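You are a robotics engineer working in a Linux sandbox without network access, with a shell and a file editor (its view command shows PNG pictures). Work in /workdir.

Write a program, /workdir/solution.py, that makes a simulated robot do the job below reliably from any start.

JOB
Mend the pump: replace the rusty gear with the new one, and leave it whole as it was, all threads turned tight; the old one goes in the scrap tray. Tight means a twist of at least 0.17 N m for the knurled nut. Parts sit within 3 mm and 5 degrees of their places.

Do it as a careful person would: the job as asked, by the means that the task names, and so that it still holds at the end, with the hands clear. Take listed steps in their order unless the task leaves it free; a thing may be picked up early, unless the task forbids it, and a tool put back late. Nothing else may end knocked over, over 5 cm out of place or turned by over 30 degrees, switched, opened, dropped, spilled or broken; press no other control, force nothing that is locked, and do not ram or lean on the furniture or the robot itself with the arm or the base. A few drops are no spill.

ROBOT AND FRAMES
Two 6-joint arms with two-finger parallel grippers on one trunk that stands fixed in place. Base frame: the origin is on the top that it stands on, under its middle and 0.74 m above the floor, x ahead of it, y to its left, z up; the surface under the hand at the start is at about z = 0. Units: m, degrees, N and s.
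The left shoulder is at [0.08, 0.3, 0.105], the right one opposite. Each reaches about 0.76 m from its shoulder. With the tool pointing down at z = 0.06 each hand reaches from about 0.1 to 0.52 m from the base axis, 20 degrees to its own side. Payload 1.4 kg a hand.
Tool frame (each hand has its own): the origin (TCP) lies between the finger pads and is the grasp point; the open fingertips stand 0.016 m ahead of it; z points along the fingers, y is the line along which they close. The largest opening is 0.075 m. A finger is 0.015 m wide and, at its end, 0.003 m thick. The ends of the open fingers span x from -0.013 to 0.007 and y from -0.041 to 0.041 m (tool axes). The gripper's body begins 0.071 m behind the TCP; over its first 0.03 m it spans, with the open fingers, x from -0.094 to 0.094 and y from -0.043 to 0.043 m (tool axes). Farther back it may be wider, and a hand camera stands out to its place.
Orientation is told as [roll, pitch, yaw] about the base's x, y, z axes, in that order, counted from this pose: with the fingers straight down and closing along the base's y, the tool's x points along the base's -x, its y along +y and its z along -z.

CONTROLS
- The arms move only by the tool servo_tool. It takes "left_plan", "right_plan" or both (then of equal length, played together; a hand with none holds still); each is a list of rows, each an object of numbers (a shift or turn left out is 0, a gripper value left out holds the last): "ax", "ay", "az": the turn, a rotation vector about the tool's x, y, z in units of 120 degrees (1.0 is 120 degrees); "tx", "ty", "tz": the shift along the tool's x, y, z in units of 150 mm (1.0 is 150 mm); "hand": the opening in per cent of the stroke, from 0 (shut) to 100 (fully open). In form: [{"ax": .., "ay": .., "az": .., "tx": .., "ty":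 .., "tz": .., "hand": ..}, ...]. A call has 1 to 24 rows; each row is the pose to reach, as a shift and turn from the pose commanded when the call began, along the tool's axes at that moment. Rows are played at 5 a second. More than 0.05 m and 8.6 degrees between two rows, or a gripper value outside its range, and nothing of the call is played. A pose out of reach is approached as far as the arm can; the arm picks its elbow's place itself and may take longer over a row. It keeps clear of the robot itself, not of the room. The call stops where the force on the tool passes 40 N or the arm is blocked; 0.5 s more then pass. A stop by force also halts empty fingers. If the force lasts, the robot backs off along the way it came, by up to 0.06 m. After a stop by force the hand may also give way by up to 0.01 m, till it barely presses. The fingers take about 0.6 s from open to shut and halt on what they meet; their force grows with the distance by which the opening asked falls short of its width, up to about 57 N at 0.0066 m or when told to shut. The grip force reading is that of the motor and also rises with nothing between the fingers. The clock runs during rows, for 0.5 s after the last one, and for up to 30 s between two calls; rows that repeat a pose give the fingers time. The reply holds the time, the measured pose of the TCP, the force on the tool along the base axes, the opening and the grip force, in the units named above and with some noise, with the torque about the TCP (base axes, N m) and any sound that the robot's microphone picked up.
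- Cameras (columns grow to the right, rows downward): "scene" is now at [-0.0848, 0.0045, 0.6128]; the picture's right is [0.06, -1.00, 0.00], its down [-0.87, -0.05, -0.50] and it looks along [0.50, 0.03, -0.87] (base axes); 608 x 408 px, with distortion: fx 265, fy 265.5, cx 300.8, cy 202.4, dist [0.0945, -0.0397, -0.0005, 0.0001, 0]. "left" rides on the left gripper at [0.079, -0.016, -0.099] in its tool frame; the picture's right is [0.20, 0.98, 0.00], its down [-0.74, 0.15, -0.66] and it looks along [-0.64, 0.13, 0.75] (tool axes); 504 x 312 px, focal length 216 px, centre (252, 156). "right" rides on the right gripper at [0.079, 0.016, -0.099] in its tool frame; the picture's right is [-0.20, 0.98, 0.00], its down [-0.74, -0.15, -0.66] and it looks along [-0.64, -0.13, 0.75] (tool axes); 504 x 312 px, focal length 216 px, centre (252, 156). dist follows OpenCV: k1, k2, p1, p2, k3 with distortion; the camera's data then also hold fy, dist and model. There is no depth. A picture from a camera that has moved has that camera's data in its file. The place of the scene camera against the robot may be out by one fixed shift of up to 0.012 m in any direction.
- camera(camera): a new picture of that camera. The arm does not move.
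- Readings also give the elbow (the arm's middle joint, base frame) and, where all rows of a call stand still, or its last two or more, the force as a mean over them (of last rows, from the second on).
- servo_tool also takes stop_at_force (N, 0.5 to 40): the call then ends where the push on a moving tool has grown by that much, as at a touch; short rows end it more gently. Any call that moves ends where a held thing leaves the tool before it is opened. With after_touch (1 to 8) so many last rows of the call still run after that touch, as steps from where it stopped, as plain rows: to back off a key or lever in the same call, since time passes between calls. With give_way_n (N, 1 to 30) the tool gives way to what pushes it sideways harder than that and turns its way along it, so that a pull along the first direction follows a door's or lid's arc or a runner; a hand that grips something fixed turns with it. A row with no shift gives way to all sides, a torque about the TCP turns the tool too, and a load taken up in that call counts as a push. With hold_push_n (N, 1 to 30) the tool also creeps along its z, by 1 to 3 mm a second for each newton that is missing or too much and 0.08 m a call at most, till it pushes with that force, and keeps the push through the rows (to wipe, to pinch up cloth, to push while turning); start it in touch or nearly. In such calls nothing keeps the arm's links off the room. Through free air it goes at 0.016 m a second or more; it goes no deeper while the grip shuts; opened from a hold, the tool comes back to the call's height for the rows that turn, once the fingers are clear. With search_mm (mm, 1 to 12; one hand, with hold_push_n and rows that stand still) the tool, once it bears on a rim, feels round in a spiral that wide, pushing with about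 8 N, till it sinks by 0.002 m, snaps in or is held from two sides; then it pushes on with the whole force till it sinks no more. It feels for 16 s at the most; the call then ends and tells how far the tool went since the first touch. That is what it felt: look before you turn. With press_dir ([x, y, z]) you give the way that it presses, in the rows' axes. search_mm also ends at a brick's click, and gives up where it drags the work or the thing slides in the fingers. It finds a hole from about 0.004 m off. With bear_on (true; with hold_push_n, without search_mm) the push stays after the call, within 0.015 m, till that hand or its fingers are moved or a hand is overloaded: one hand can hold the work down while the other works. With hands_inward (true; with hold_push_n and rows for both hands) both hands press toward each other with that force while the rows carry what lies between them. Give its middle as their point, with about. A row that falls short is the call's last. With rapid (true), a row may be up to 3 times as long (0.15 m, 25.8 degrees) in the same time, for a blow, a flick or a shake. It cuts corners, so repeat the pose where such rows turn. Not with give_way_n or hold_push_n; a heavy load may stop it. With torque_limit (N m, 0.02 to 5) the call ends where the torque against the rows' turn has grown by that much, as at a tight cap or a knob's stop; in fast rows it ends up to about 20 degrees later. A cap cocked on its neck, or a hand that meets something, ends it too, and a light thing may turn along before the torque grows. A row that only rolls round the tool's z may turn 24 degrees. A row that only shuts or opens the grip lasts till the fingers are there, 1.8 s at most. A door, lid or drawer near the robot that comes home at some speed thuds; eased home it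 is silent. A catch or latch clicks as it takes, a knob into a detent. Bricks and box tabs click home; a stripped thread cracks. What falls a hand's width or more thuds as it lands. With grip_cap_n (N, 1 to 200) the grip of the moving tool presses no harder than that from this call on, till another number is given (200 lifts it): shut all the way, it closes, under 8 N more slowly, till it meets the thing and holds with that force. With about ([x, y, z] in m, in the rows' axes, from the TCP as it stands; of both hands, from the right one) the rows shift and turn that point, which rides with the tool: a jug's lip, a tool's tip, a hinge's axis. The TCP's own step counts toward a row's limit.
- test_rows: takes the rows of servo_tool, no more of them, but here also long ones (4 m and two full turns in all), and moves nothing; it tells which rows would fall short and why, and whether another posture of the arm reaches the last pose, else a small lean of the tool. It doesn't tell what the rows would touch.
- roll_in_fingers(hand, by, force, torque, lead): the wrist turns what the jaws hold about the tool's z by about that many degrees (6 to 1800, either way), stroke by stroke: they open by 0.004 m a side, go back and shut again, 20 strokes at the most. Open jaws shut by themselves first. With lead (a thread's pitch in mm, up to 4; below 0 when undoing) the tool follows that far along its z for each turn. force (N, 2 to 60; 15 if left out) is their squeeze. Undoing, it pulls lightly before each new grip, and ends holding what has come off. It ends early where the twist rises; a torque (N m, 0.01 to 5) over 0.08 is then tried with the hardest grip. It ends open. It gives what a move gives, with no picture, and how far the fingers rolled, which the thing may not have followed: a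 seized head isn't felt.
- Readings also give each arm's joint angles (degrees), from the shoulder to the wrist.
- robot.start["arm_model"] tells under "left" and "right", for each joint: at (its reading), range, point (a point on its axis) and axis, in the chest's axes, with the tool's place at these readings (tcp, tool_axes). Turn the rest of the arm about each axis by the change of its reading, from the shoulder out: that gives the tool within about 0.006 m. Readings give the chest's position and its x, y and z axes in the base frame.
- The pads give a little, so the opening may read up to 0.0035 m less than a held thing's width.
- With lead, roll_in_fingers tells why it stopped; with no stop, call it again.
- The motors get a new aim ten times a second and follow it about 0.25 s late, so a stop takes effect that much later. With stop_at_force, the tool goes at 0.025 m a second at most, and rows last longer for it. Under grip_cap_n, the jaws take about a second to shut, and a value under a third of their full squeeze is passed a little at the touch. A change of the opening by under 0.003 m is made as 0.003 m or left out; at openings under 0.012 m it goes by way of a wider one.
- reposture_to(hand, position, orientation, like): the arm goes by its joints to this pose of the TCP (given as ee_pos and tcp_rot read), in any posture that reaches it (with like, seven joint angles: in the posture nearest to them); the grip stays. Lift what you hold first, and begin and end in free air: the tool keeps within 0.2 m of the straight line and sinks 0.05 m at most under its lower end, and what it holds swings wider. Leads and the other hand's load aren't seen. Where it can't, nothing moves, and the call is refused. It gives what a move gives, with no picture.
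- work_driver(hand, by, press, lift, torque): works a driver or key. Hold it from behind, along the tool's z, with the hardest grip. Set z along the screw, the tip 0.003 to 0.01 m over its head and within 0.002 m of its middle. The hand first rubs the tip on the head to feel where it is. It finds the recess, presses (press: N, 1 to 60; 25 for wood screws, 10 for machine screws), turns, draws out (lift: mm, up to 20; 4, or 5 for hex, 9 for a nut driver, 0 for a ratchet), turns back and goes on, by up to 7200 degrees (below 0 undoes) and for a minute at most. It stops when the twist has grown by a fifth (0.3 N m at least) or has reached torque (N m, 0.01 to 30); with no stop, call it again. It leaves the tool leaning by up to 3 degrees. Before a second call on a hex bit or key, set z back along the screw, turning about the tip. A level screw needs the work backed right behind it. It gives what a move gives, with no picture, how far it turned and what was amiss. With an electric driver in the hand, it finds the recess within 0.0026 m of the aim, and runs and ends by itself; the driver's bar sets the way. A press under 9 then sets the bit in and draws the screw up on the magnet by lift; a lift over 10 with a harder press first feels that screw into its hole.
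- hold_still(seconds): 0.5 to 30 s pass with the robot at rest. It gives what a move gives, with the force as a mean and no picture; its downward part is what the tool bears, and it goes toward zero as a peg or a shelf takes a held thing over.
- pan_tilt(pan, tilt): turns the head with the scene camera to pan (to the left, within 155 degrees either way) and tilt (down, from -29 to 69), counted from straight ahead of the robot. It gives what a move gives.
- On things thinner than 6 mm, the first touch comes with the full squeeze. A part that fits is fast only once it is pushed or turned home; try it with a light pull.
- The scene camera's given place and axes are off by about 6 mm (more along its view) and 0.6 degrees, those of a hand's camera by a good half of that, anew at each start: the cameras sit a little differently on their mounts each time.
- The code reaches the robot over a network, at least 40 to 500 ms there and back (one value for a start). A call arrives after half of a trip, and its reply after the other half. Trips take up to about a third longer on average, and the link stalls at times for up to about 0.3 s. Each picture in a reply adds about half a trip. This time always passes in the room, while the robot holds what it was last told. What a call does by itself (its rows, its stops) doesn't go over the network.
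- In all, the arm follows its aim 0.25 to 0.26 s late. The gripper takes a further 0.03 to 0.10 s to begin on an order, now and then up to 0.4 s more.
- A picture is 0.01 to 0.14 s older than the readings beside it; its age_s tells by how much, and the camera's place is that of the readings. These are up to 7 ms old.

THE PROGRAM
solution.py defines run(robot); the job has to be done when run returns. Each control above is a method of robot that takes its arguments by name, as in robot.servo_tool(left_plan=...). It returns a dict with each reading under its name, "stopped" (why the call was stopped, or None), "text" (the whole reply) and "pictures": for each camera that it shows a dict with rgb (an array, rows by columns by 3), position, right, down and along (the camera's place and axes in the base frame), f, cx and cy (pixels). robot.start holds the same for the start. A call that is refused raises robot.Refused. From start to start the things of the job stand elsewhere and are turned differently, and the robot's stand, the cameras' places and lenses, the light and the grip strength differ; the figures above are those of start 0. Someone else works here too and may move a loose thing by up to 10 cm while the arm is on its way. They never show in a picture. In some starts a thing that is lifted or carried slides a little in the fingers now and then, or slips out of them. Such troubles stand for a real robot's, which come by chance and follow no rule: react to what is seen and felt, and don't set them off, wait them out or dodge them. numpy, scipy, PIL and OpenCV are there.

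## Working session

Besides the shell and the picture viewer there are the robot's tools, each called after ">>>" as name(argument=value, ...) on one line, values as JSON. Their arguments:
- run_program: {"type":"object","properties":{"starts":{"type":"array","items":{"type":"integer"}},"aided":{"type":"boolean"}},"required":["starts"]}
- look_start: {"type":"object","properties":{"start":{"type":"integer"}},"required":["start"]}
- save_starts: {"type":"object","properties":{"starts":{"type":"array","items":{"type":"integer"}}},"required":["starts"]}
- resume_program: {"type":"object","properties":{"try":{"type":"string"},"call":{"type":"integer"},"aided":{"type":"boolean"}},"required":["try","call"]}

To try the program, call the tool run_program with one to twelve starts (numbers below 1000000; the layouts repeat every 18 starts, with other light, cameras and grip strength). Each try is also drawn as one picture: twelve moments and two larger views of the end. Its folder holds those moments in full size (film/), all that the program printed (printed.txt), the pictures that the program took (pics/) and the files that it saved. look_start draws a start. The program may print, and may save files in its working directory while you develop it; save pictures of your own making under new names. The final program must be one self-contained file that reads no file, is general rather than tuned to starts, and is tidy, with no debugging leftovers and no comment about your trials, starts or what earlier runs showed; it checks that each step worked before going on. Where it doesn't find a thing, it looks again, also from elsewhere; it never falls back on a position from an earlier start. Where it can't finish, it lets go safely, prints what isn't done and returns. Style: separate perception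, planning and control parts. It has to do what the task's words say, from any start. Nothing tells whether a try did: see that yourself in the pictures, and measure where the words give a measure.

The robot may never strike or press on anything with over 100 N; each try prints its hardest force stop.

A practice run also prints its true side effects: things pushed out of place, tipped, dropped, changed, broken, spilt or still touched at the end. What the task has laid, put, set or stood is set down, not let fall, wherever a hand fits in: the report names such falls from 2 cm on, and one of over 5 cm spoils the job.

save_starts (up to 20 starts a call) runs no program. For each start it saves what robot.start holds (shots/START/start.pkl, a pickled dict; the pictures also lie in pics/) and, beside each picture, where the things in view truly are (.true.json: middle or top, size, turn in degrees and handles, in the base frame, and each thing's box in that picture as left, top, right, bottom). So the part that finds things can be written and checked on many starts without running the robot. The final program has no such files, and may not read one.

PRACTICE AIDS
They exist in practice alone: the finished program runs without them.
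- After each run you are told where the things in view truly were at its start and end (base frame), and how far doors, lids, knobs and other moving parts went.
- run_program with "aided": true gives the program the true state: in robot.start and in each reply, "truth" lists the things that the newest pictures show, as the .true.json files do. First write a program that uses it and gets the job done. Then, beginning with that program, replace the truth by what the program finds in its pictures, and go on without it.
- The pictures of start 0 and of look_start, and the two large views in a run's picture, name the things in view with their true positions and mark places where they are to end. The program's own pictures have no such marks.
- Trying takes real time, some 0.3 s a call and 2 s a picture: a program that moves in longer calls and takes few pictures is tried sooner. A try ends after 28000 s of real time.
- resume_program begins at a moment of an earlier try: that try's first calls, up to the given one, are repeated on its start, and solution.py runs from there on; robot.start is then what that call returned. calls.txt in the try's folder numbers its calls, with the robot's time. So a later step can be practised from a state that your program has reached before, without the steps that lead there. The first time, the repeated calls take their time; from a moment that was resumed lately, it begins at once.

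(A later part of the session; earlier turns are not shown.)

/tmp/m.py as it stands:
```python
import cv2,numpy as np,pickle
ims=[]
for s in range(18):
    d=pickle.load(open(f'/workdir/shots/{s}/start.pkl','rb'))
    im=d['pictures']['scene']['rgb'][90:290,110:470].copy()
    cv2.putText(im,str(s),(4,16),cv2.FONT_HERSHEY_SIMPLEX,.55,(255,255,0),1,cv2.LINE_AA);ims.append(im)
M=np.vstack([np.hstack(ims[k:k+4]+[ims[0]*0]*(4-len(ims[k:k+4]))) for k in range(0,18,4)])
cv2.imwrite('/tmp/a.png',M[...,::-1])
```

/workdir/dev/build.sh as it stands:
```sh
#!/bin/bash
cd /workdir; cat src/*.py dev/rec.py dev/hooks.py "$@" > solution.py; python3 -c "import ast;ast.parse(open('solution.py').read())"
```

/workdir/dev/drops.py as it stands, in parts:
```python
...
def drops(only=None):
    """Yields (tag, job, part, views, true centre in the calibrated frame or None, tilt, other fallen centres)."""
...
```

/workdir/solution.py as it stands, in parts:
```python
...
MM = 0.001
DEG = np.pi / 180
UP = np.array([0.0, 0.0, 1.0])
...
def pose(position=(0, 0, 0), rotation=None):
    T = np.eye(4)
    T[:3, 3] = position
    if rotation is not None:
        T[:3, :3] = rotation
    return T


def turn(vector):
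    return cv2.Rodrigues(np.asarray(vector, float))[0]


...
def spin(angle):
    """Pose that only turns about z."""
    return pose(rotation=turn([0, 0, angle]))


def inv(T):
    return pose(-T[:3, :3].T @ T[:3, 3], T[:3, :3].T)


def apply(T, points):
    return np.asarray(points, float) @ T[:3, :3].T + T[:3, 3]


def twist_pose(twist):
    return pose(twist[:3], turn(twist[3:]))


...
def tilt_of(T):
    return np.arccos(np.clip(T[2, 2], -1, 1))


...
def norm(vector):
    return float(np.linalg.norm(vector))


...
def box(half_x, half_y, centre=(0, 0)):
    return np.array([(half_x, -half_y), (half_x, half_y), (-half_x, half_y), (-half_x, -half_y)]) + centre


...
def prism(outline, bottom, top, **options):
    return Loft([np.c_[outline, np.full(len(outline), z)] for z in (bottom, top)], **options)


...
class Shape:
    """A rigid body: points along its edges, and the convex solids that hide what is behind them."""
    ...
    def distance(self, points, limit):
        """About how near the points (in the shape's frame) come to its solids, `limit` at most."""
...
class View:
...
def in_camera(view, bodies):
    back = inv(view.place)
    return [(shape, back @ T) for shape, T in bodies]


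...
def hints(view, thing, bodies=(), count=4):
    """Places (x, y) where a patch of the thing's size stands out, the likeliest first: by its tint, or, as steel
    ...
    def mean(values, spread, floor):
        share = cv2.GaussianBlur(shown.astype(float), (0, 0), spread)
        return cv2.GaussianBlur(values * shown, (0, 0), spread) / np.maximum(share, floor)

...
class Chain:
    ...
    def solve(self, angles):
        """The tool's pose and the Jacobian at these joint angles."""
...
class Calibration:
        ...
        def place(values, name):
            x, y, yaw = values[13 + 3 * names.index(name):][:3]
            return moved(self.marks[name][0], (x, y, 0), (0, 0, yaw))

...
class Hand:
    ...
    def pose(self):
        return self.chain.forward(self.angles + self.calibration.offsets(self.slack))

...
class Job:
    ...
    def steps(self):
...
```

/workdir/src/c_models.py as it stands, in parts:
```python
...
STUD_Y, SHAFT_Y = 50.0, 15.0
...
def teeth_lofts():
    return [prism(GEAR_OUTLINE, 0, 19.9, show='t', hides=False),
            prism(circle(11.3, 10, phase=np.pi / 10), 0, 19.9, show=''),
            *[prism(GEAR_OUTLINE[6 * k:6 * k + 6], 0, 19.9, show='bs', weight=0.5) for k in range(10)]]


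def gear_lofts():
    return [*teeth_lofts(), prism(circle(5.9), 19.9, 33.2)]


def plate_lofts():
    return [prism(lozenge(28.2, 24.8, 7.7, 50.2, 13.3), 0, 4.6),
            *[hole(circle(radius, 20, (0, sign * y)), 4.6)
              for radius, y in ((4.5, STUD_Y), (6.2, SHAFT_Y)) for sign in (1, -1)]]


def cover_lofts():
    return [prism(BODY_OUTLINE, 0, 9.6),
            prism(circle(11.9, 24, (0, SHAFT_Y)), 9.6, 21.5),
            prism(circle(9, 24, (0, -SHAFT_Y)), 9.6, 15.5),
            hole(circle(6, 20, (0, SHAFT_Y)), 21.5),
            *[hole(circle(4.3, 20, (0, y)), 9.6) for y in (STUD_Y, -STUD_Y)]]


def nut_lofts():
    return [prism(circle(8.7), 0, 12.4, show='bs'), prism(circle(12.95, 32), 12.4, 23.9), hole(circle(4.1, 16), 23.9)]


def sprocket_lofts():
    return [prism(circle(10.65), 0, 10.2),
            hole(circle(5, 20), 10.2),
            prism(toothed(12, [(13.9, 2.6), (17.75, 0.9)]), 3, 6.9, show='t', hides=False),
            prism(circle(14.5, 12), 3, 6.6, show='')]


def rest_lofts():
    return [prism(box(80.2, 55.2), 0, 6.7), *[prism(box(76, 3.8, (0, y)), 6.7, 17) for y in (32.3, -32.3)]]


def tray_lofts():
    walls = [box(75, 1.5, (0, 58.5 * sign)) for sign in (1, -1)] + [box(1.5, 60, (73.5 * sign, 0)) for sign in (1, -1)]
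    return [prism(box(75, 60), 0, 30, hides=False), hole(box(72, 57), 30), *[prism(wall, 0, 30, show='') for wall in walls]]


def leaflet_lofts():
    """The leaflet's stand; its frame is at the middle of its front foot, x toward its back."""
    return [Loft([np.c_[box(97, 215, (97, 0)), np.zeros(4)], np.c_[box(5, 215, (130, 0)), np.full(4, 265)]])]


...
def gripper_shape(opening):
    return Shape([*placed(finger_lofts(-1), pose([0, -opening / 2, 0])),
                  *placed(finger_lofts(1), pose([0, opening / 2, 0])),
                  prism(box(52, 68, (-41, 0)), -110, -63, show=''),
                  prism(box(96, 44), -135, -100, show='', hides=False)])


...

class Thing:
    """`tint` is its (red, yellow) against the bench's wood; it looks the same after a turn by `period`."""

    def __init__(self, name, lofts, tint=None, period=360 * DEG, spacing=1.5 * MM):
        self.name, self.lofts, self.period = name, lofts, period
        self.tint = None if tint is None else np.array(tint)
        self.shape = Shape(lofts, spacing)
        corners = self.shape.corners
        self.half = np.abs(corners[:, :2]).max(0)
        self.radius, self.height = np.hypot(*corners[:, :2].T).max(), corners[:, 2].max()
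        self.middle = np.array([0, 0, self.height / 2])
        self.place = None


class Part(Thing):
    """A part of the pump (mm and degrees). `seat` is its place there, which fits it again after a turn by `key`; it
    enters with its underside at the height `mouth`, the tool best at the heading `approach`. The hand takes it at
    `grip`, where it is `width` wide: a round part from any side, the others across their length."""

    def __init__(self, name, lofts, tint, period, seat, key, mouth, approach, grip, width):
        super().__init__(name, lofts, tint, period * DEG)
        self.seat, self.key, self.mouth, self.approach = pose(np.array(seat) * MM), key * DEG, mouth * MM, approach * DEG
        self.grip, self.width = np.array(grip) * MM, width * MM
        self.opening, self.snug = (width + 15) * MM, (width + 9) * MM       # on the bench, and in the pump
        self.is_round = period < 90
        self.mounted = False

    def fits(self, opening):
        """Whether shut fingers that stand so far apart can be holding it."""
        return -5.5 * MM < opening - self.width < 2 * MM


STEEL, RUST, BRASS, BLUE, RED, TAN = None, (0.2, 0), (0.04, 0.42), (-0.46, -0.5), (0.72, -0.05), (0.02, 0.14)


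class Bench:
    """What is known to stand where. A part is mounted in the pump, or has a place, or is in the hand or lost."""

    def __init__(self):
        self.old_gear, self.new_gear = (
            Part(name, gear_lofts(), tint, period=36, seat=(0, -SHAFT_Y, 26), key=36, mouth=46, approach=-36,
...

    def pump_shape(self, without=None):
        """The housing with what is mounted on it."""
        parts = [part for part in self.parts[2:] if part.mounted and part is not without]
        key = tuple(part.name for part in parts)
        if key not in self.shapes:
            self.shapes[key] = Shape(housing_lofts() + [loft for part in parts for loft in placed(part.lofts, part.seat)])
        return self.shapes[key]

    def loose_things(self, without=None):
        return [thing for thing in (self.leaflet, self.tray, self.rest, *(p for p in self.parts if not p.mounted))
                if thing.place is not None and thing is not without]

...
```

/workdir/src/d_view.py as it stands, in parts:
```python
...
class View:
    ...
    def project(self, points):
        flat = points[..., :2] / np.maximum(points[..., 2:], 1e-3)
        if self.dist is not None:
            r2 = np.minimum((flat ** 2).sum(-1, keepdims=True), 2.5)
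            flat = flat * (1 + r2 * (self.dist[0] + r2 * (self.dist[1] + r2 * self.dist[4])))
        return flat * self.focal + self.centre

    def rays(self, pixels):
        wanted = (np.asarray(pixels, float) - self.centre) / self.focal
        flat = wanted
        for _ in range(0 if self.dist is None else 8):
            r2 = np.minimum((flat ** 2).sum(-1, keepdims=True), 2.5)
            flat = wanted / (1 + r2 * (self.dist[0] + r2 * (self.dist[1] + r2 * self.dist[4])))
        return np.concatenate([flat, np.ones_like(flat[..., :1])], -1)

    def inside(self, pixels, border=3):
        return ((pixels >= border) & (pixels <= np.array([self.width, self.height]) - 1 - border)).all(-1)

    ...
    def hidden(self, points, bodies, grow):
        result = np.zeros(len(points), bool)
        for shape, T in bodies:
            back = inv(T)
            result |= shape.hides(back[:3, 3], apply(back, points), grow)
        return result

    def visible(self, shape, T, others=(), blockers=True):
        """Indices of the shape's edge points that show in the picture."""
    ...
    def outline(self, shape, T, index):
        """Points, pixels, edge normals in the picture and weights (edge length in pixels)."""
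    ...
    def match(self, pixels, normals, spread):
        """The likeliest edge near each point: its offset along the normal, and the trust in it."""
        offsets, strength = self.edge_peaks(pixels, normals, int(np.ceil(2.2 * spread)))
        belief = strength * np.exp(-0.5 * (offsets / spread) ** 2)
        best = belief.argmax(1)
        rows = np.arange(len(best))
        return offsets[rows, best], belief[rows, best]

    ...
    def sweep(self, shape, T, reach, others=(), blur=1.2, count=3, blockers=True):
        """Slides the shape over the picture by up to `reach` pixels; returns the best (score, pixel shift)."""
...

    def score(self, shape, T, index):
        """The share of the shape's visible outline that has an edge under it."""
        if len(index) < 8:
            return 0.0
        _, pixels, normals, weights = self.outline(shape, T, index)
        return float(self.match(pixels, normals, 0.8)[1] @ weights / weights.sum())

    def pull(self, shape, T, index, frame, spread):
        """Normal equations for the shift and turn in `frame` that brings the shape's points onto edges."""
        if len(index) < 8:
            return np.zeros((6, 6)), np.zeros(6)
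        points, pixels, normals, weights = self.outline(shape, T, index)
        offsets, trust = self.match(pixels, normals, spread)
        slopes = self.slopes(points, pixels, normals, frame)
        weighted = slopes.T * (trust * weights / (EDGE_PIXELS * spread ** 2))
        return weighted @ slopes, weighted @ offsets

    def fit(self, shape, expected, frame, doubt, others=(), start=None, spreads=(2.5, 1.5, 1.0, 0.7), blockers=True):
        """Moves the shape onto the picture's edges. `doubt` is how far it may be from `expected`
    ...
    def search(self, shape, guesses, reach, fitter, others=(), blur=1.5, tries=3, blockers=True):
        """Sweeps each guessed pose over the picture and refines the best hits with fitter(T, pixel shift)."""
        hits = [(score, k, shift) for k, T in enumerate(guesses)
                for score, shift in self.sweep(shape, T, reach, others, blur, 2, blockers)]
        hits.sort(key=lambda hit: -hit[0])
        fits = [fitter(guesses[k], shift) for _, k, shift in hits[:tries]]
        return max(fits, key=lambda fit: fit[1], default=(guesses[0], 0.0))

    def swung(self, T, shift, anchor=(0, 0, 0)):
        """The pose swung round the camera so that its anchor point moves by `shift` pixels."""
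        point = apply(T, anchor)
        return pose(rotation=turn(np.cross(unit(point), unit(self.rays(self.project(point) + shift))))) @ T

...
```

```bash
cd /workdir && cp -r src src_v1 && python3 - <<'E'
p='src/c_models.py'; s=open(p).read()
s=s.replace("""                  prism(box(96, 44), -135, -100, show='', hides=False)])""","""                  prism(box(96, 44), -135, -100, show='', hides=False),
                  prism(box(17, 35, (79, 0)), -116, -82, show='', hides=False)])""")
s=s.replace("box(97, 215, (97, 0))","box(97, 211, (97, 0))").replace("box(5, 215, (130, 0))","box(5, 211, (130, 0))")
old=s[s.index("class Thing:"):s.index("    def pump_shape(self")]
new='''class Thing:
    """`tint` is its (red, yellow) against the bench's wood; it looks the same after a turn by `period` degrees; it
    counts as seen where a fit scores `good_fit`."""

    def __init__(self, name, lofts, tint=None, period=360, good_fit=0.33, spacing=1.5 * MM):
        self.name, self.lofts, self.period, self.good_fit = name, lofts, period * DEG, good_fit
        self.tint = None if tint is None else np.array(tint)
        self.shape = Shape(lofts, spacing)
        corners = self.shape.corners
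        self.half = np.abs(corners[:, :2]).max(0)
        self.radius, self.height = np.hypot(*corners[:, :2].T).max(), corners[:, 2].max()
        self.middle = np.array([0, 0, self.height / 2])
        self.place = None


class Pinch:
    """A way to hold a part (mm): the fingers close along its x (a round part's: any radius) or its z on a point
    where it is `width` wide, and which then lies `depth` ahead of the TCP."""

    def __init__(self, point, axis, width, depth):
        self.point, self.axis, self.width, self.depth = np.array(point) * MM, axis, width * MM, depth * MM
        self.wide, self.snug = self.width + 15 * MM, self.width + 9 * MM       # openings on the bench and in the pump

    def fits(self, opening):
        """Whether shut fingers that stand so far apart can be holding it."""
        return max(0.4 * MM, self.width - 5.5 * MM) < opening < self.width + 2 * MM


class Part(Thing):
    """A part of the pump (mm and degrees). `seat` is its place there, which fits it again after a turn by `key`; it
    enters with its underside at the height `mouth`, in the first of its pinches, the tool best at the heading
    `approach`. Turned over about the height `waist` it looks much the same, and quite the same if `two_faced`."""

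    def __init__(self, name, lofts, tint, period, good_fit, seat, key, mouth, approach, pinches, waist, two_faced=False):
        super().__init__(name, lofts, tint, period, good_fit)
        self.seat, self.key, self.mouth, self.approach = pose(np.array(seat) * MM), key * DEG, mouth * MM, approach * DEG
        self.pinches = [Pinch(*values) for values in pinches]
        self.pinch = self.pinches[0]
        self.grip = self.pinch.point + UP * self.pinch.depth
        self.turned_over = pose(UP * 2 * waist * MM, np.diag([-1.0, 1.0, -1.0]))
        self.is_round, self.two_faced = period < 90, two_faced
        self.mounted, self.rise = True, 0.0     # whether it is on its pins, and how far above its seat
        self.fallen = False                     # whether it lies otherwise than it would be set down
        self.left_at = None                     # where it left the hand


STEEL, RUST, BRASS, BLUE, RED, TAN = None, (0.2, 0), (0.04, 0.42), (-0.46, -0.5), (0.72, -0.05), (0.02, 0.14)


def gear(name, tint):
    return Part(name, gear_lofts(), tint, period=36, good_fit=0.34, seat=(0, -SHAFT_Y, 26), key=36, mouth=46, approach=-36,
                pinches=[((0, 0, 27), 'x', 12, 10.5), ((0, 0, 10), 'x', 35, 7), ((0, 0, 16.6), 'z', 33.2, 7)], waist=10)


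def wear_plate():
    pinches = [((0, y, 2.3), 'x', 56.5, 7.5) for y in (0, 14, -14)]
    pinches += [((x, y, 2.3), 'z', 4.6, 8) for x, y in ((20, 0), (-20, 0), (0, 35), (0, -35))]
    return Part('wear plate', plate_lofts(), BRASS, period=180, good_fit=0.5, seat=(0, 0, 46), key=180, mouth=86,
                approach=-90, pinches=pinches, waist=2.3, two_faced=True)


def cover():
    pinches = [((0, y, 5), 'x', 50.5, 12.5) for y in (3, 14, -14)]
    pinches += [((x, y, 4.8), 'z', 9.6, 10) for x, y in ((19, 0), (-19, 0), (0, 42), (0, -42))]
    return Part('cover', cover_lofts(), BLUE, period=360, good_fit=0.45, seat=(0, 0, 51), key=360, mouth=86,
                approach=-90, pinches=pinches, waist=4.8)


def nut(name, y):
    return Part(name, nut_lofts(), STEEL, period=0, good_fit=0.48, seat=(0, y, 61), key=15, mouth=73.5, approach=60,
                pinches=[((0, 0, 18), 'x', 25.5, 10), ((0, 0, 12), 'z', 23.9, 7)], waist=18.15)


def sprocket():
    return Part('sprocket', sprocket_lofts(), STEEL, period=30, good_fit=0.35, seat=(0, SHAFT_Y, 74), key=360, mouth=86,
                approach=-90, pinches=[((0, 0, 5), 'x', 34.5, 11), ((0, 0, 5.1), 'z', 10.2, 7)], waist=5.1, two_faced=True)


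class Bench:
    """What is known to stand where. A part is mounted in the pump, or has a place, or is in the hand or lost."""

    def __init__(self):
        self.old_gear, self.new_gear = gear('rusty gear', RUST), gear('new gear', STEEL)
        self.plate, self.cover, self.sprocket = wear_plate(), cover(), sprocket()
        self.nuts = [nut('first nut', STUD_Y), nut('second nut', -STUD_Y)]
        self.parts = [self.old_gear, self.new_gear, self.plate, self.cover, *self.nuts, self.sprocket]
        self.new_gear.mounted = False
        self.shapes = {}
        self.pump = Thing('pump', self.pump_shape().lofts, BLUE)
        self.pump_mean = None       # the pump's pose over all sightings; pump.place is that of the latest
        self.drive_gear = Thing('drive gear', teeth_lofts(), STEEL, 36)
        self.tray = Thing('scrap tray', tray_lofts(), RED, 180, 0.38, 3 * MM)
        self.rest = Thing('ribbed rest', rest_lofts(), TAN, 180, 0.35, 3 * MM)
        self.leaflet = Thing('leaflet', leaflet_lofts(), spacing=20 * MM)
        self.robot = []

'''
s=s.replace(old,new)
open(p,'w').write(s)

p='src/d_view.py'; s=open(p).read()
old=s[s.index("    def score(self"):s.index("    def pull(")]
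new='''    def support(self, shape, T, index):
        """The share of the shape's visible outline that has an edge under it, and that outline's length."""
        if len(index) < 8:
            return 0.0, 0.0
        _, pixels, normals, weights = self.outline(shape, T, index)
        return float(self.match(pixels, normals, 0.8)[1] @ weights / weights.sum()), weights.sum() * norm(T[:3, 3]) / self.focal[0]

    def score(self, shape, T, index):
        return self.support(shape, T, index)[0]

    def silhouette(self, bodies):
        """1 for the pixels that show these bodies."""
        mask = np.zeros((self.height, self.width), np.uint8)
        for shape, T in bodies:
            for loft in shape.lofts:
                corners = apply(T, loft.rings.reshape(-1, 3))
                if loft.hides and corners[:, 2].min() > 5 * MM:
                    cv2.fillConvexPoly(mask, cv2.convexHull(np.round(self.project(corners)).astype(np.int32)), 1)
        return mask

'''
s=s.replace(old,new)
open(p,'w').write(s)
E
cat > src/d_z_lying.py <<'E'


# ======================================================================================
# Perception: finding a part that has fallen and may lie any way up, on anything
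# ======================================================================================

def attitudes(part):
    """Poses about the part's middle that coarsely cover all the ways it may lie."""
    if part.is_round:
        phases = np.arange(3 if part.period else 1) * part.period / 3
        turns = [turn(UP * azimuth) @ turn([tilt, 0, 0]) @ turn(UP * phase)
                 for tilt in np.arange(0, 91 if part.two_faced else 181, 18) * DEG
                 for azimuth in np.linspace(0, 360 * DEG, int(18 * np.sin(tilt)) + 1, endpoint=False) for phase in phases]
    else:
        rolls = (0, 35, -35, 70, -70) + (() if part.two_faced else (120, -120, 160, -160))
        leans = np.array([(0, roll, 0) for roll in rolls] + [(pitch, 0, 0) for pitch in (22, -22, 45, -45)]) * DEG
        turns = [turn(UP * yaw) @ turn(lean) for lean in leans for yaw in np.arange(0, part.period - 1e-6, 10 * DEG)]
    return [pose(rotation=rotation) @ pose(-part.middle) for rotation in turns]


def unexplained(view, bodies):
    """1 for the pixels that lie neither on the hand nor on an edge of a known body."""
    known = cv2.dilate(view.silhouette(view.blockers), np.ones((7, 7), np.uint8))
    bodies = in_camera(view, bodies)
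    for shape, T in bodies:
        index = view.visible(shape, T, [body for body in bodies if body[0] is not shape])
        ends = [view.project(apply(T, shape.points[index] + side * shape.steps[index])) for side in (-0.5, 0.5)]
        cv2.polylines(known, np.round(np.stack(ends, 1)).astype(np.int32), False, 1, 4)
    return 1 - known


def oddities(view, part, bench, count=5):
    """Points where the part's middle may be: where edges run all ways that no known body accounts for, at a height
    where something could lie. A flat part has few edges, so its tint and the pump's top are tried."""
    bodies, eye, pump = bench.bodies(part), view.place[:3, 3], bench.pump.place
    if not part.is_round:
        points = [np.r_[point, 12 * MM] for point in hints(view, part, bodies, 2)]
        return points + list(apply(pump, np.array([(0, 0, 75), (45, 0, 35), (-45, 0, 35)]) * MM))
    xx, yy, xy = cv2.GaussianBlur(view.grain * unexplained(view, bodies)[..., None], (0, 0), 7).transpose(2, 0, 1)
    response = xx + yy - np.hypot(xx - yy, 2 * xy)
    rows, columns = np.nonzero((response >= cv2.dilate(response, np.ones((15, 15)))) & (response > 0.12))
    order = np.argsort(-response[rows, columns])
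    parts = [apply(other.place, other.middle) for other in bench.loose_things(part) if isinstance(other, Part)]
    found = []
    for ray in view.rays(np.c_[columns, rows][order]) @ view.place[:3, :3].T:
        points = [eye + ray * (z - eye[2]) / min(ray[2], -1e-3) for z in np.array([14, 34, 57, 80]) * MM]
        points = [point for point in points if norm(point - eye) < 0.42
                  and -2 * MM < min(point[2], bench.pump_shape(part).distance(apply(inv(pump), [point]), 1)) < 20 * MM
                  and not view.hidden(apply(inv(view.place), [point + UP * 8 * MM]), in_camera(view, bodies), -4 * MM)[0]
                  and all(norm(point - other) > 16 * MM for other in parts)]
        found += [points] if points else []
    return [point for points in found[:count] for point in points]


def merit(view, part, T, others=()):
    """The length of the part's outline (T is in the camera) that has edges under it beyond what chance gives."""
    score, length = view.support(part.shape, T, view.visible(part.shape, T, others))
    return length * (score - 0.15)


def likely_poses(view, part, point, count):
    """The best (merit, pose) of the part with its middle near this point, by one picture."""
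    guesses = [inv(view.place) @ pose(point) @ attitude for attitude in attitudes(part)]
    pixels = int((9 * MM + 0.35 * part.radius) * view.focal[0] / norm(point - view.place[:3, 3])) + 2
    hits = [(score, k, shift) for k, T in enumerate(guesses) for score, shift in view.sweep(part.shape, T, pixels, (), 1.5, 1)]
    fits = []
    for _, k, shift in sorted(hits, key=lambda hit: -hit[0])[:3 * count]:
        T = view.swung(guesses[k], shift, part.middle)
        T, _ = view.fit(part.shape, T, T @ pose(part.middle), np.r_[[8 * MM] * 3, [12 * DEG] * 3],
                        spreads=(2.5, 2, 1.5, 1, 0.7, 0.7))
        fits.append((merit(view, part, T), view.place @ T))
    return sorted(fits, key=lambda fit: -fit[0])[:count]


def fit_together(views, part, T, bodies):
    """Fits the part to several pictures at once. Returns its mean merit and its pose."""
    shape, backs = part.shape, [inv(view.place) for view in views]
    damping = np.diag(np.r_[[4 * MM] * 3, [8 * DEG] * 3] ** -2.0)
    for spread in (3.5, 2.5, 1.8, 1.3):
        shown = [view.visible(shape, back @ T) for view, back in zip(views, backs)]
        for _ in range(3):
            frame = pose(apply(T, part.middle))
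            stiffness, force = map(sum, zip(*(view.pull(shape, back @ T, index, back @ frame, spread)
                                              for view, back, index in zip(views, backs, shown))))
            T = frame @ twist_pose(np.linalg.solve(stiffness + damping, force)) @ inv(frame) @ T
    merits = []
    for view, back in zip(views, backs):
        others = in_camera(view, bodies)
        own, _ = view.fit(shape, back @ T, back @ pose(apply(T, part.middle)), np.r_[[0.7 * MM] * 3, [1 * DEG] * 3],
                          others, spreads=(1.2, 0.8))
        merits.append(merit(view, part, own, others))
    sunk = max(0.0, -apply(T, shape.corners)[:, 2].min() - 4 * MM)
    return np.mean(merits) - 3 * sunk, T


def identify(views, part, point, bodies):
    """Merit and pose of the part near this point, by pictures from several sides."""
    poses = [T for view in views[-2:] for _, T in likely_poses(view, part, point, 7)]
    fits = sorted((fit_together(views, part, T, bodies) for T in poses), key=lambda fit: -fit[0])
    if not part.two_faced:
        fits += [fit_together(views, part, T @ spin(yaw) @ part.turned_over, bodies) for _, T in fits[:3] for yaw in (0, np.pi)]
    value, T = max(fits, key=lambda fit: fit[0], default=(0.0, pose(point)))
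    return value, T @ part.turned_over if part.two_faced and T[2, 2] < 0 else T


def follow_up(view, part, bodies):
    """Pose and score of a part that lies, any way up, very near its known place."""
    expected, others = inv(view.place) @ part.place, in_camera(view, bodies)

    def fitter(T, shift):
        T = view.swung(T, shift, part.middle)
        return view.fit(part.shape, T, pose(apply(T, part.middle)), np.r_[[2.5 * MM] * 3, [2 * DEG] * 3], others)

    T, score = view.search(part.shape, [expected], 9, fitter, others, tries=2)
    return view.place @ T, score
E
cat > dev/t_fall.py <<'E'
exec(open('/workdir/dev/drops.py').read())
import time
def fresh(B):
    N = Bench()
    for a, b in zip(N.parts + [N.pump, N.tray, N.rest, N.leaflet], B.parts + [B.pump, B.tray, B.rest, B.leaflet]):
        a.place = b.place
        if isinstance(a, Part): a.mounted = b.mounted; a.seat = b.seat
    N.robot = B.robot
    return N
def colour(view, part, T):
    m = view.silhouette([(part.shape, inv(view.place) @ T)]) & (1 - view.silhouette(view.blockers)); m = cv2.erode(m, np.ones((3, 3), np.uint8))
    return np.median(view.colours[m > 0], 0) if m.any() else np.zeros(3)
if sys.argv[0].endswith('t_fall.py'):
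  for tag, job, part, views, centre, tilt, others in drops(sys.argv[1:]):
    if centre is None: continue
    B = fresh(job.bench); B.pump.place = job.mechanic.pump_mean; part = [p for p in B.parts if p.name == part.name][0]
    B.leaflet.place = None; t0 = time.time()
    def shows(v, p):
        c = apply(inv(v.place), p[None]); return v.inside(v.project(c), 12)[0] and c[0, 2] > 0.03 and not v.hidden(c, v.blockers + in_camera(v, B.bodies()), -3 * MM)[0]
    line = f'{tag:19s} t{tilt:3d} '; false = []
    for v in views[:4]:
        c = []
        for p in oddities(v, part, B):
            f = likely_poses(v, part, p, 3)
            if f:
                q = apply(f[0][1], part.middle); kind = 'T' if norm(q - centre) < 0.02 else 'o' if any(norm(q - o) < 0.03 for o in others) else 'F'
                c.append((f[0][0], kind, q, v))
        c.sort(key=lambda x: -x[0]); line += '[' + ' '.join(f'{k}{m / MM:.0f}' for m, k, q, _ in c[:4]) + '] '
        false += [x for x in c if x[1] != 'T' and x[2][0] < 0.45]
    good = [v for v in views if shows(v, centre)][-3:]
    m, T = identify(good, part, centre + np.array([4, -4, 4]) * MM, B.bodies())
    line += f'=> m{m / MM:.0f} t{tilt_of(T) / DEG:.0f} e{norm(apply(T, part.middle) - centre) / MM:.0f} c{np.round(colour(good[-1], part, T), 2)}'
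    for kind in 'Fo':
        for _, k, q, v in sorted([x for x in false if x[1] == kind], key=lambda x: -x[0])[:1]:
            good = [w for w in views if shows(w, q) and w is not v][-2:] + [v]
            m, T = identify(good, part, q, B.bodies()); line += f' | {k}{len(good)} m{m / MM:.0f} at{np.round(apply(inv(B.pump.place) @ T, part.middle) / MM).astype(int)}'
    print(line, f'{time.time() - t0:.0f}s', flush=True)
E
cp solution.py /tmp/sol_old.py; dev/build.sh dev/m.py
(OMP_NUM_THREADS=1 python3 dev/t_fall.py nut plate cover > /tmp/f1.txt 2>&1 &) ; OMP_NUM_THREADS=1 timeout 570 python3 dev/t_fall.py sprocket gear; cat /tmp/f1.txt
```

```text
027s18:sprocket     t  0 [F141 T113 T113 F112] [F162 F55 F52 F49] [F92 F85 F60 T53] [F91 F67 F61 F53] => m71 t1 e2 c[-0.18 -0.23 -0.82] | F1 m20 at[-16  32  43] 8s
027s20:sprocket     t  0 [T102 T101 T100 T99] [F103 F93 F91 F64] [F145 T96 T96 F67] [T141 T138 F88 F73] => m93 t1 e1 c[-0.18 -0.25 -0.81] | F2 m36 at[ 43 188  21] 10s
027s21:sprocket     t 18 [F86 F81 F81 F71] [F100 F92 F68 F61] [F107 F102 F95 F46] [F90 F84 F75 F75] => m56 t17 e1 c[-0.19 -0.25 -0.64] | F3 m45 at[-27  40  56] 11s
027s22:sprocket     t 24 [F141 F117 F88 T80] [F125 T96 F65 F55] [F132 F130 F60 F43] [F147 F108 F50 F36] => m71 t23 e2 c[-0.19 -0.29 -0.26] | F3 m23 at[-18  45  48] 9s
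027s26:sprocket     t  0 [T104 F102 F92 F85] [F111 F60 F60 F51] [F129 F110 F97 T94] [T139 T136 F125 F60] => m92 t1 e1 c[-0.18 -0.24 -0.63] | F1 m67 at[-19  43  46] 9s
027s27:sprocket     t  0 [F79 T63 T62 F56] [F113 F96 F76 F65] [F86 T61 F45 T37] [T133 T130 F77 F47] => m79 t1 e1 c[-0.18 -0.25 -0.56] | F3 m42 at[-27  43  60] 10s
027s29:rusty gear   t101 [F124 F79 F56 F55] [F102 F81 F73 F63] [F133 F101 F85 F72] [F115 F78 T76 F56] => m50 t99 e3 c[ 0.18 -0.03 -0.54] | F3 m59 at[-32   0  57] 28s
027s29:new gear     t  0 [F146 F121 F121 T95] [F117 F108 F81 F71] [T147 T147 F85 F83] [T131 o125 F115 F76] => m124 t1 e4 c[-0.17 -0.17  0.06] | F3 m37 at[  15 -336   41] | o3 m95 at[  3 -14  51] 28s
027s29:sprocket     t  0 [F88 F85 T82 T81] [F61 F60 F59 o52] [F123 F92 T87 o50] [T129 F106 F71 F64] => m87 t1 e1 c[-0.18 -0.24 -0.8 ] | F3 m35 at[ 6  6 88] | o3 m17 at[-25 -20  44] 10s
027s32:sprocket     t 90 [F116 F98 F51 F50] [F123 F88 F57 F55] [F97 F63 F61 T41] [F83 F77 T67 F60] => m45 t90 e3 c[-0.11 -0.24 -1.05] | F3 m48 at[  75 -260   20] 8s
027s33:rusty gear   t 90 [F135 F88 F83 F48] [F124 F122 F121 F109] [F147 T136 T123 F107] [F135 F116 F116 F115] => m75 t97 e14 c[ 0.19 -0.02 -0.8 ] | F3 m35 at[  25 -275   10] 28s
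027s33:new gear     t127 [F141 F130 F119 F116] [F122 F120 T117 F107] [o125 o107 F101 F66] [F137 F111 F110 F108] => m83 t53 e12 c[-0.23 -0.4   0.49] | F3 m23 at[-28  -3  41] 28s
027s33:sprocket     t180 [T138 T137 o79 F38] [o66 o58 F55 F50] [T87 F79 o75 o56] [F208 T157 T40 F34] => m104 t1 e2 c[-0.18 -0.25 -0.66] | F3 m20 at[-39  38  63] | o3 m35 at[-62  18  20] 10s
027s34:rusty gear   t 84 [T117 F113 F113 F112] [F119 F117 F89 F76] [F100 F98 F89 T88] [F183 F122 F111 F106] => m70 t84 e2 c[ 0.17 -0.04 -0.84] | F3 m35 at[-29  -4  55] 30s
027s34:new gear     t 90 [F138 F106 F96 o91] [F122 F107 F99 T77] [F103 F101 F99 F91] [F183 o115 F93 o89] => m66 t93 e12 c[-0.16 -0.19 -0.09] | F3 m34 at[  10 -283   13] | o3 m72 at[ -6 -16  49] 32s
027s34:sprocket     t 13 [T114 o91 o62 o62] [o60 F60 F51 F49] [F122 T106 F76 o67] [T83 F68 F47 o40] => m83 t13 e1 c[-0.2  -0.3  -0.57] | F1 m61 at[-249  157   23] | o3 m32 at[-173    0   13] 9s
027s35:sprocket     t180 [T104 T99 F72 F65] [F63 F58 F55 F52] [F125 T93 F80 F63] [F119 F103 T86 F73] => m66 t1 e1 c[-0.19 -0.26 -0.69] | F3 m7 at[-68  22  10] 7s
025s6:sprocket      t153 [F74 F71 F70 F45] [F200 F126 F93 F59] => m14 t60 e26 c[-0.16 -0.2   0.51] | F2 m11 at[135  -5   8] 4s
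025s16:sprocket     t 49 [F84 F84 F77 F55] [F113 F100 F72 F62] => m59 t50 e1 c[-0.21 -0.34 -1.02] | F2 m50 at[-29 -12  68] 5s
027s18:first nut    t 84 [F81 F72 F63 F54] [F111 F69 F50 T48] [F113 F101 F48 o45] [F101 F67 F56 F30] => m48 t85 e3 c[-0.17 -0.18  0.02] | F1 m70 at[-308  179    8] | o1 m46 at[-174  -17    8] 6s
027s18:second nut   t  0 [o46 o45 F44 F41] [F106 o79 F67 F41] [T97 F66 F61 F57] [F101 F64 F45 F40] => m99 t1 e2 c[-0.18 -0.12 -0.04] | F3 m2 at[ -17 -136   13] | o3 m43 at[-10 169  21] 8s
027s18:cover        t  0 [F286 F231 T201 F49] [T376 F219 F174 F167] [T312 F181 F89 F83] [F261 T253 F143 F107] => m244 t3 e1 c[-0.43 -0.5  -0.13] | F3 m79 at[50 39 33] 26s
027s22:first nut    t180 [T110 T109 F86 F76] [F107 F51 o37 o36] [T114 T113 F90 F75] [F55 F46 T37 o27] => m64 t179 e5 c[-0.18 -0.19  0.03] | F1 m82 at[-265  216   10] | o2 m14 at[-83 -40  24] 7s
027s22:second nut   t 33 [T121 T120 T120 F101] [F110 F68 T57 T56] [o114 o112 F84 F59] [T90 F82 F50 F46] => m82 t33 e2 c[-0.19 -0.24  0.61] | F1 m101 at[-301  208   19] | o3 m96 at[110  37  10] 7s
027s22:cover        t  0 [T244 F166 F61 F35] [T207 F206 F142 F136] [F357 T325 F205 F147] [T275 F235 F158 F154] => m263 t4 e2 c[-0.44 -0.5   0.02] | F3 m48 at[-53  26  38] 26s
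027s26:first nut    t 90 [F91 F82 F48 o39] [T130 F87 F85 F52] [F101 F78 F60 F51] [F66 F55 F51 o45] => m56 t91 e4 c[-0.15 -0.17  0.14] | F2 m41 at[  18 -288   20] | o3 m18 at[-123   -1   16] 7s
027s26:second nut   t158 [F78 T52 o28 o27] [o117 o112 F87 T67] [F98 T90 F89 F62] [T110 F73 F72 o46] => m99 t159 e1 c[-0.18 -0.24  0.68] | F2 m31 at[-280  257   10] | o3 m92 at[ 55 156  13] 7s
027s26:cover        t  0 [T241 F178 F75 F54] [F237 T221 F154 F113] [T307 F296 o164 F89] [F285 T283 F171 F150] => m258 t3 e1 c[-0.44 -0.5   0.07] | F1 m45 at[-276  177    0] | o3 m41 at[-41 -13  33] 25s
027s27:first nut    t160 [T82 F63 T47 o25] [T110 T107 F104 T71] [F88 F74 F48 o36] [T112 T111 F55 F48] => m87 t162 e1 c[-0.19 -0.28  1.13] | F1 m83 at[-235  246   30] | o3 m7 at[-101    7   14] 7s
027s27:second nut   t  0 [F94 o91 F52 o30] [o110 F104 T101 F67] [F88 T70 T69 F65] [o111 o85 o80 F55] => m87 t2 e1 c[-0.18 -0.17  0.15] | F1 m75 at[-236  249   28] | o3 m83 at[-79 -17  15] 7s
027s27:cover        t 19 [F215 F102 F82 o53] [F189 F181 F176 F137] [F146 F126 F100 F91] [F194 F154 F138 F137] => m344 t18 e3 c[-0.43 -0.5   0.07] | F1 m217 at[ 85 193   6] | o3 m24 at[-43 -10  33] 24s
027s29:first nut    t 90 [F97 o80 F74 T72] [F58 o53 F53 o52] [F99 o71 F70 F52] [F72 T64 o59 F41] => m56 t90 e4 c[-0.16 -0.19  0.08] | F3 m19 at[-27 -12  68] | o3 m21 at[-27 -13  68] 7s
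027s29:wear plate   t166 [T283 F166 F145 o49] [F281 T275 T270 F113] [T249 F175 o115 F72] [F161 F139 o93 F47] => m278 t14 e3 c[ 0.05  0.49 -0.2 ] | F3 m45 at[-72   5  30] | o1 m153 at[ 2  4 38] 10s
027s29:cover        t  0 [T124 F109 o109 F98] [T627 F133 F116 F103] [F184 F112 F110 F83] [T265 F183 o129 F98] => m385 t2 e3 c[-0.43 -0.5  -0.01] | F1 m130 at[ 0  1 42] | o3 m146 at[ 1 -1 35] 25s
027s32:first nut    t  0 [T104 T92 F77 F72] [F92 F78 F68 F66] [F78 F74 o65 F53] [F61 o56 F54 o52] => m102 t1 e1 c[-0.17 -0.11  0.19] | F3 m32 at[  15 -290   26] 6s
027s32:second nut   t180 [o102 F90 F47 F33] [T145 T141 F68 o54] [F78 F78 F66 o66] [o63 F59 o54 F51] => m70 t179 e2 c[-0.17 -0.15  0.07] | F1 m42 at[-308  258   14] | o3 m111 at[-106    2   12] 7s
027s32:cover        t  0 [T184 F175 F109 F48] [F340 T261 F142 F105] [T281 F166 F76 F49] [T234 F144 F136 F116] => m225 t4 e1 c[-0.45 -0.51 -0.05] | F3 m70 at[58 14 13] 24s
027s33:first nut    t 90 [F85 F80 F79 F78] [o81 F70 F66 F63] [F69 F62 F60 F59] [F150 T60 F46 F44] => m50 t88 e1 c[-0.18 -0.26  0.09] | F3 m23 at[-39   2  42] | o3 m34 at[ -21 -192   14] 10s
027s33:wear plate   t180 [T522 F233 F141 F41] [T271 F212 F128 F103] [T278 F119 o66 F60] [T239 F223 F205 F132] => m318 t0 e3 c[ 0.06  0.49 -0.12] | F3 m72 at[43 25 68] | o3 m33 at[-58  26  30] 13s
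027s33:cover        t  0 [o269 F228 F146 F91] [T406 F225 T126 F120] [T275 o166 F135 F114] [F236 T200 F129 F64] => m417 t2 e2 c[-0.44 -0.5   0.06] | F1 m120 at[ 0  0 42] | o3 m33 at[-46  14  24] 25s
```

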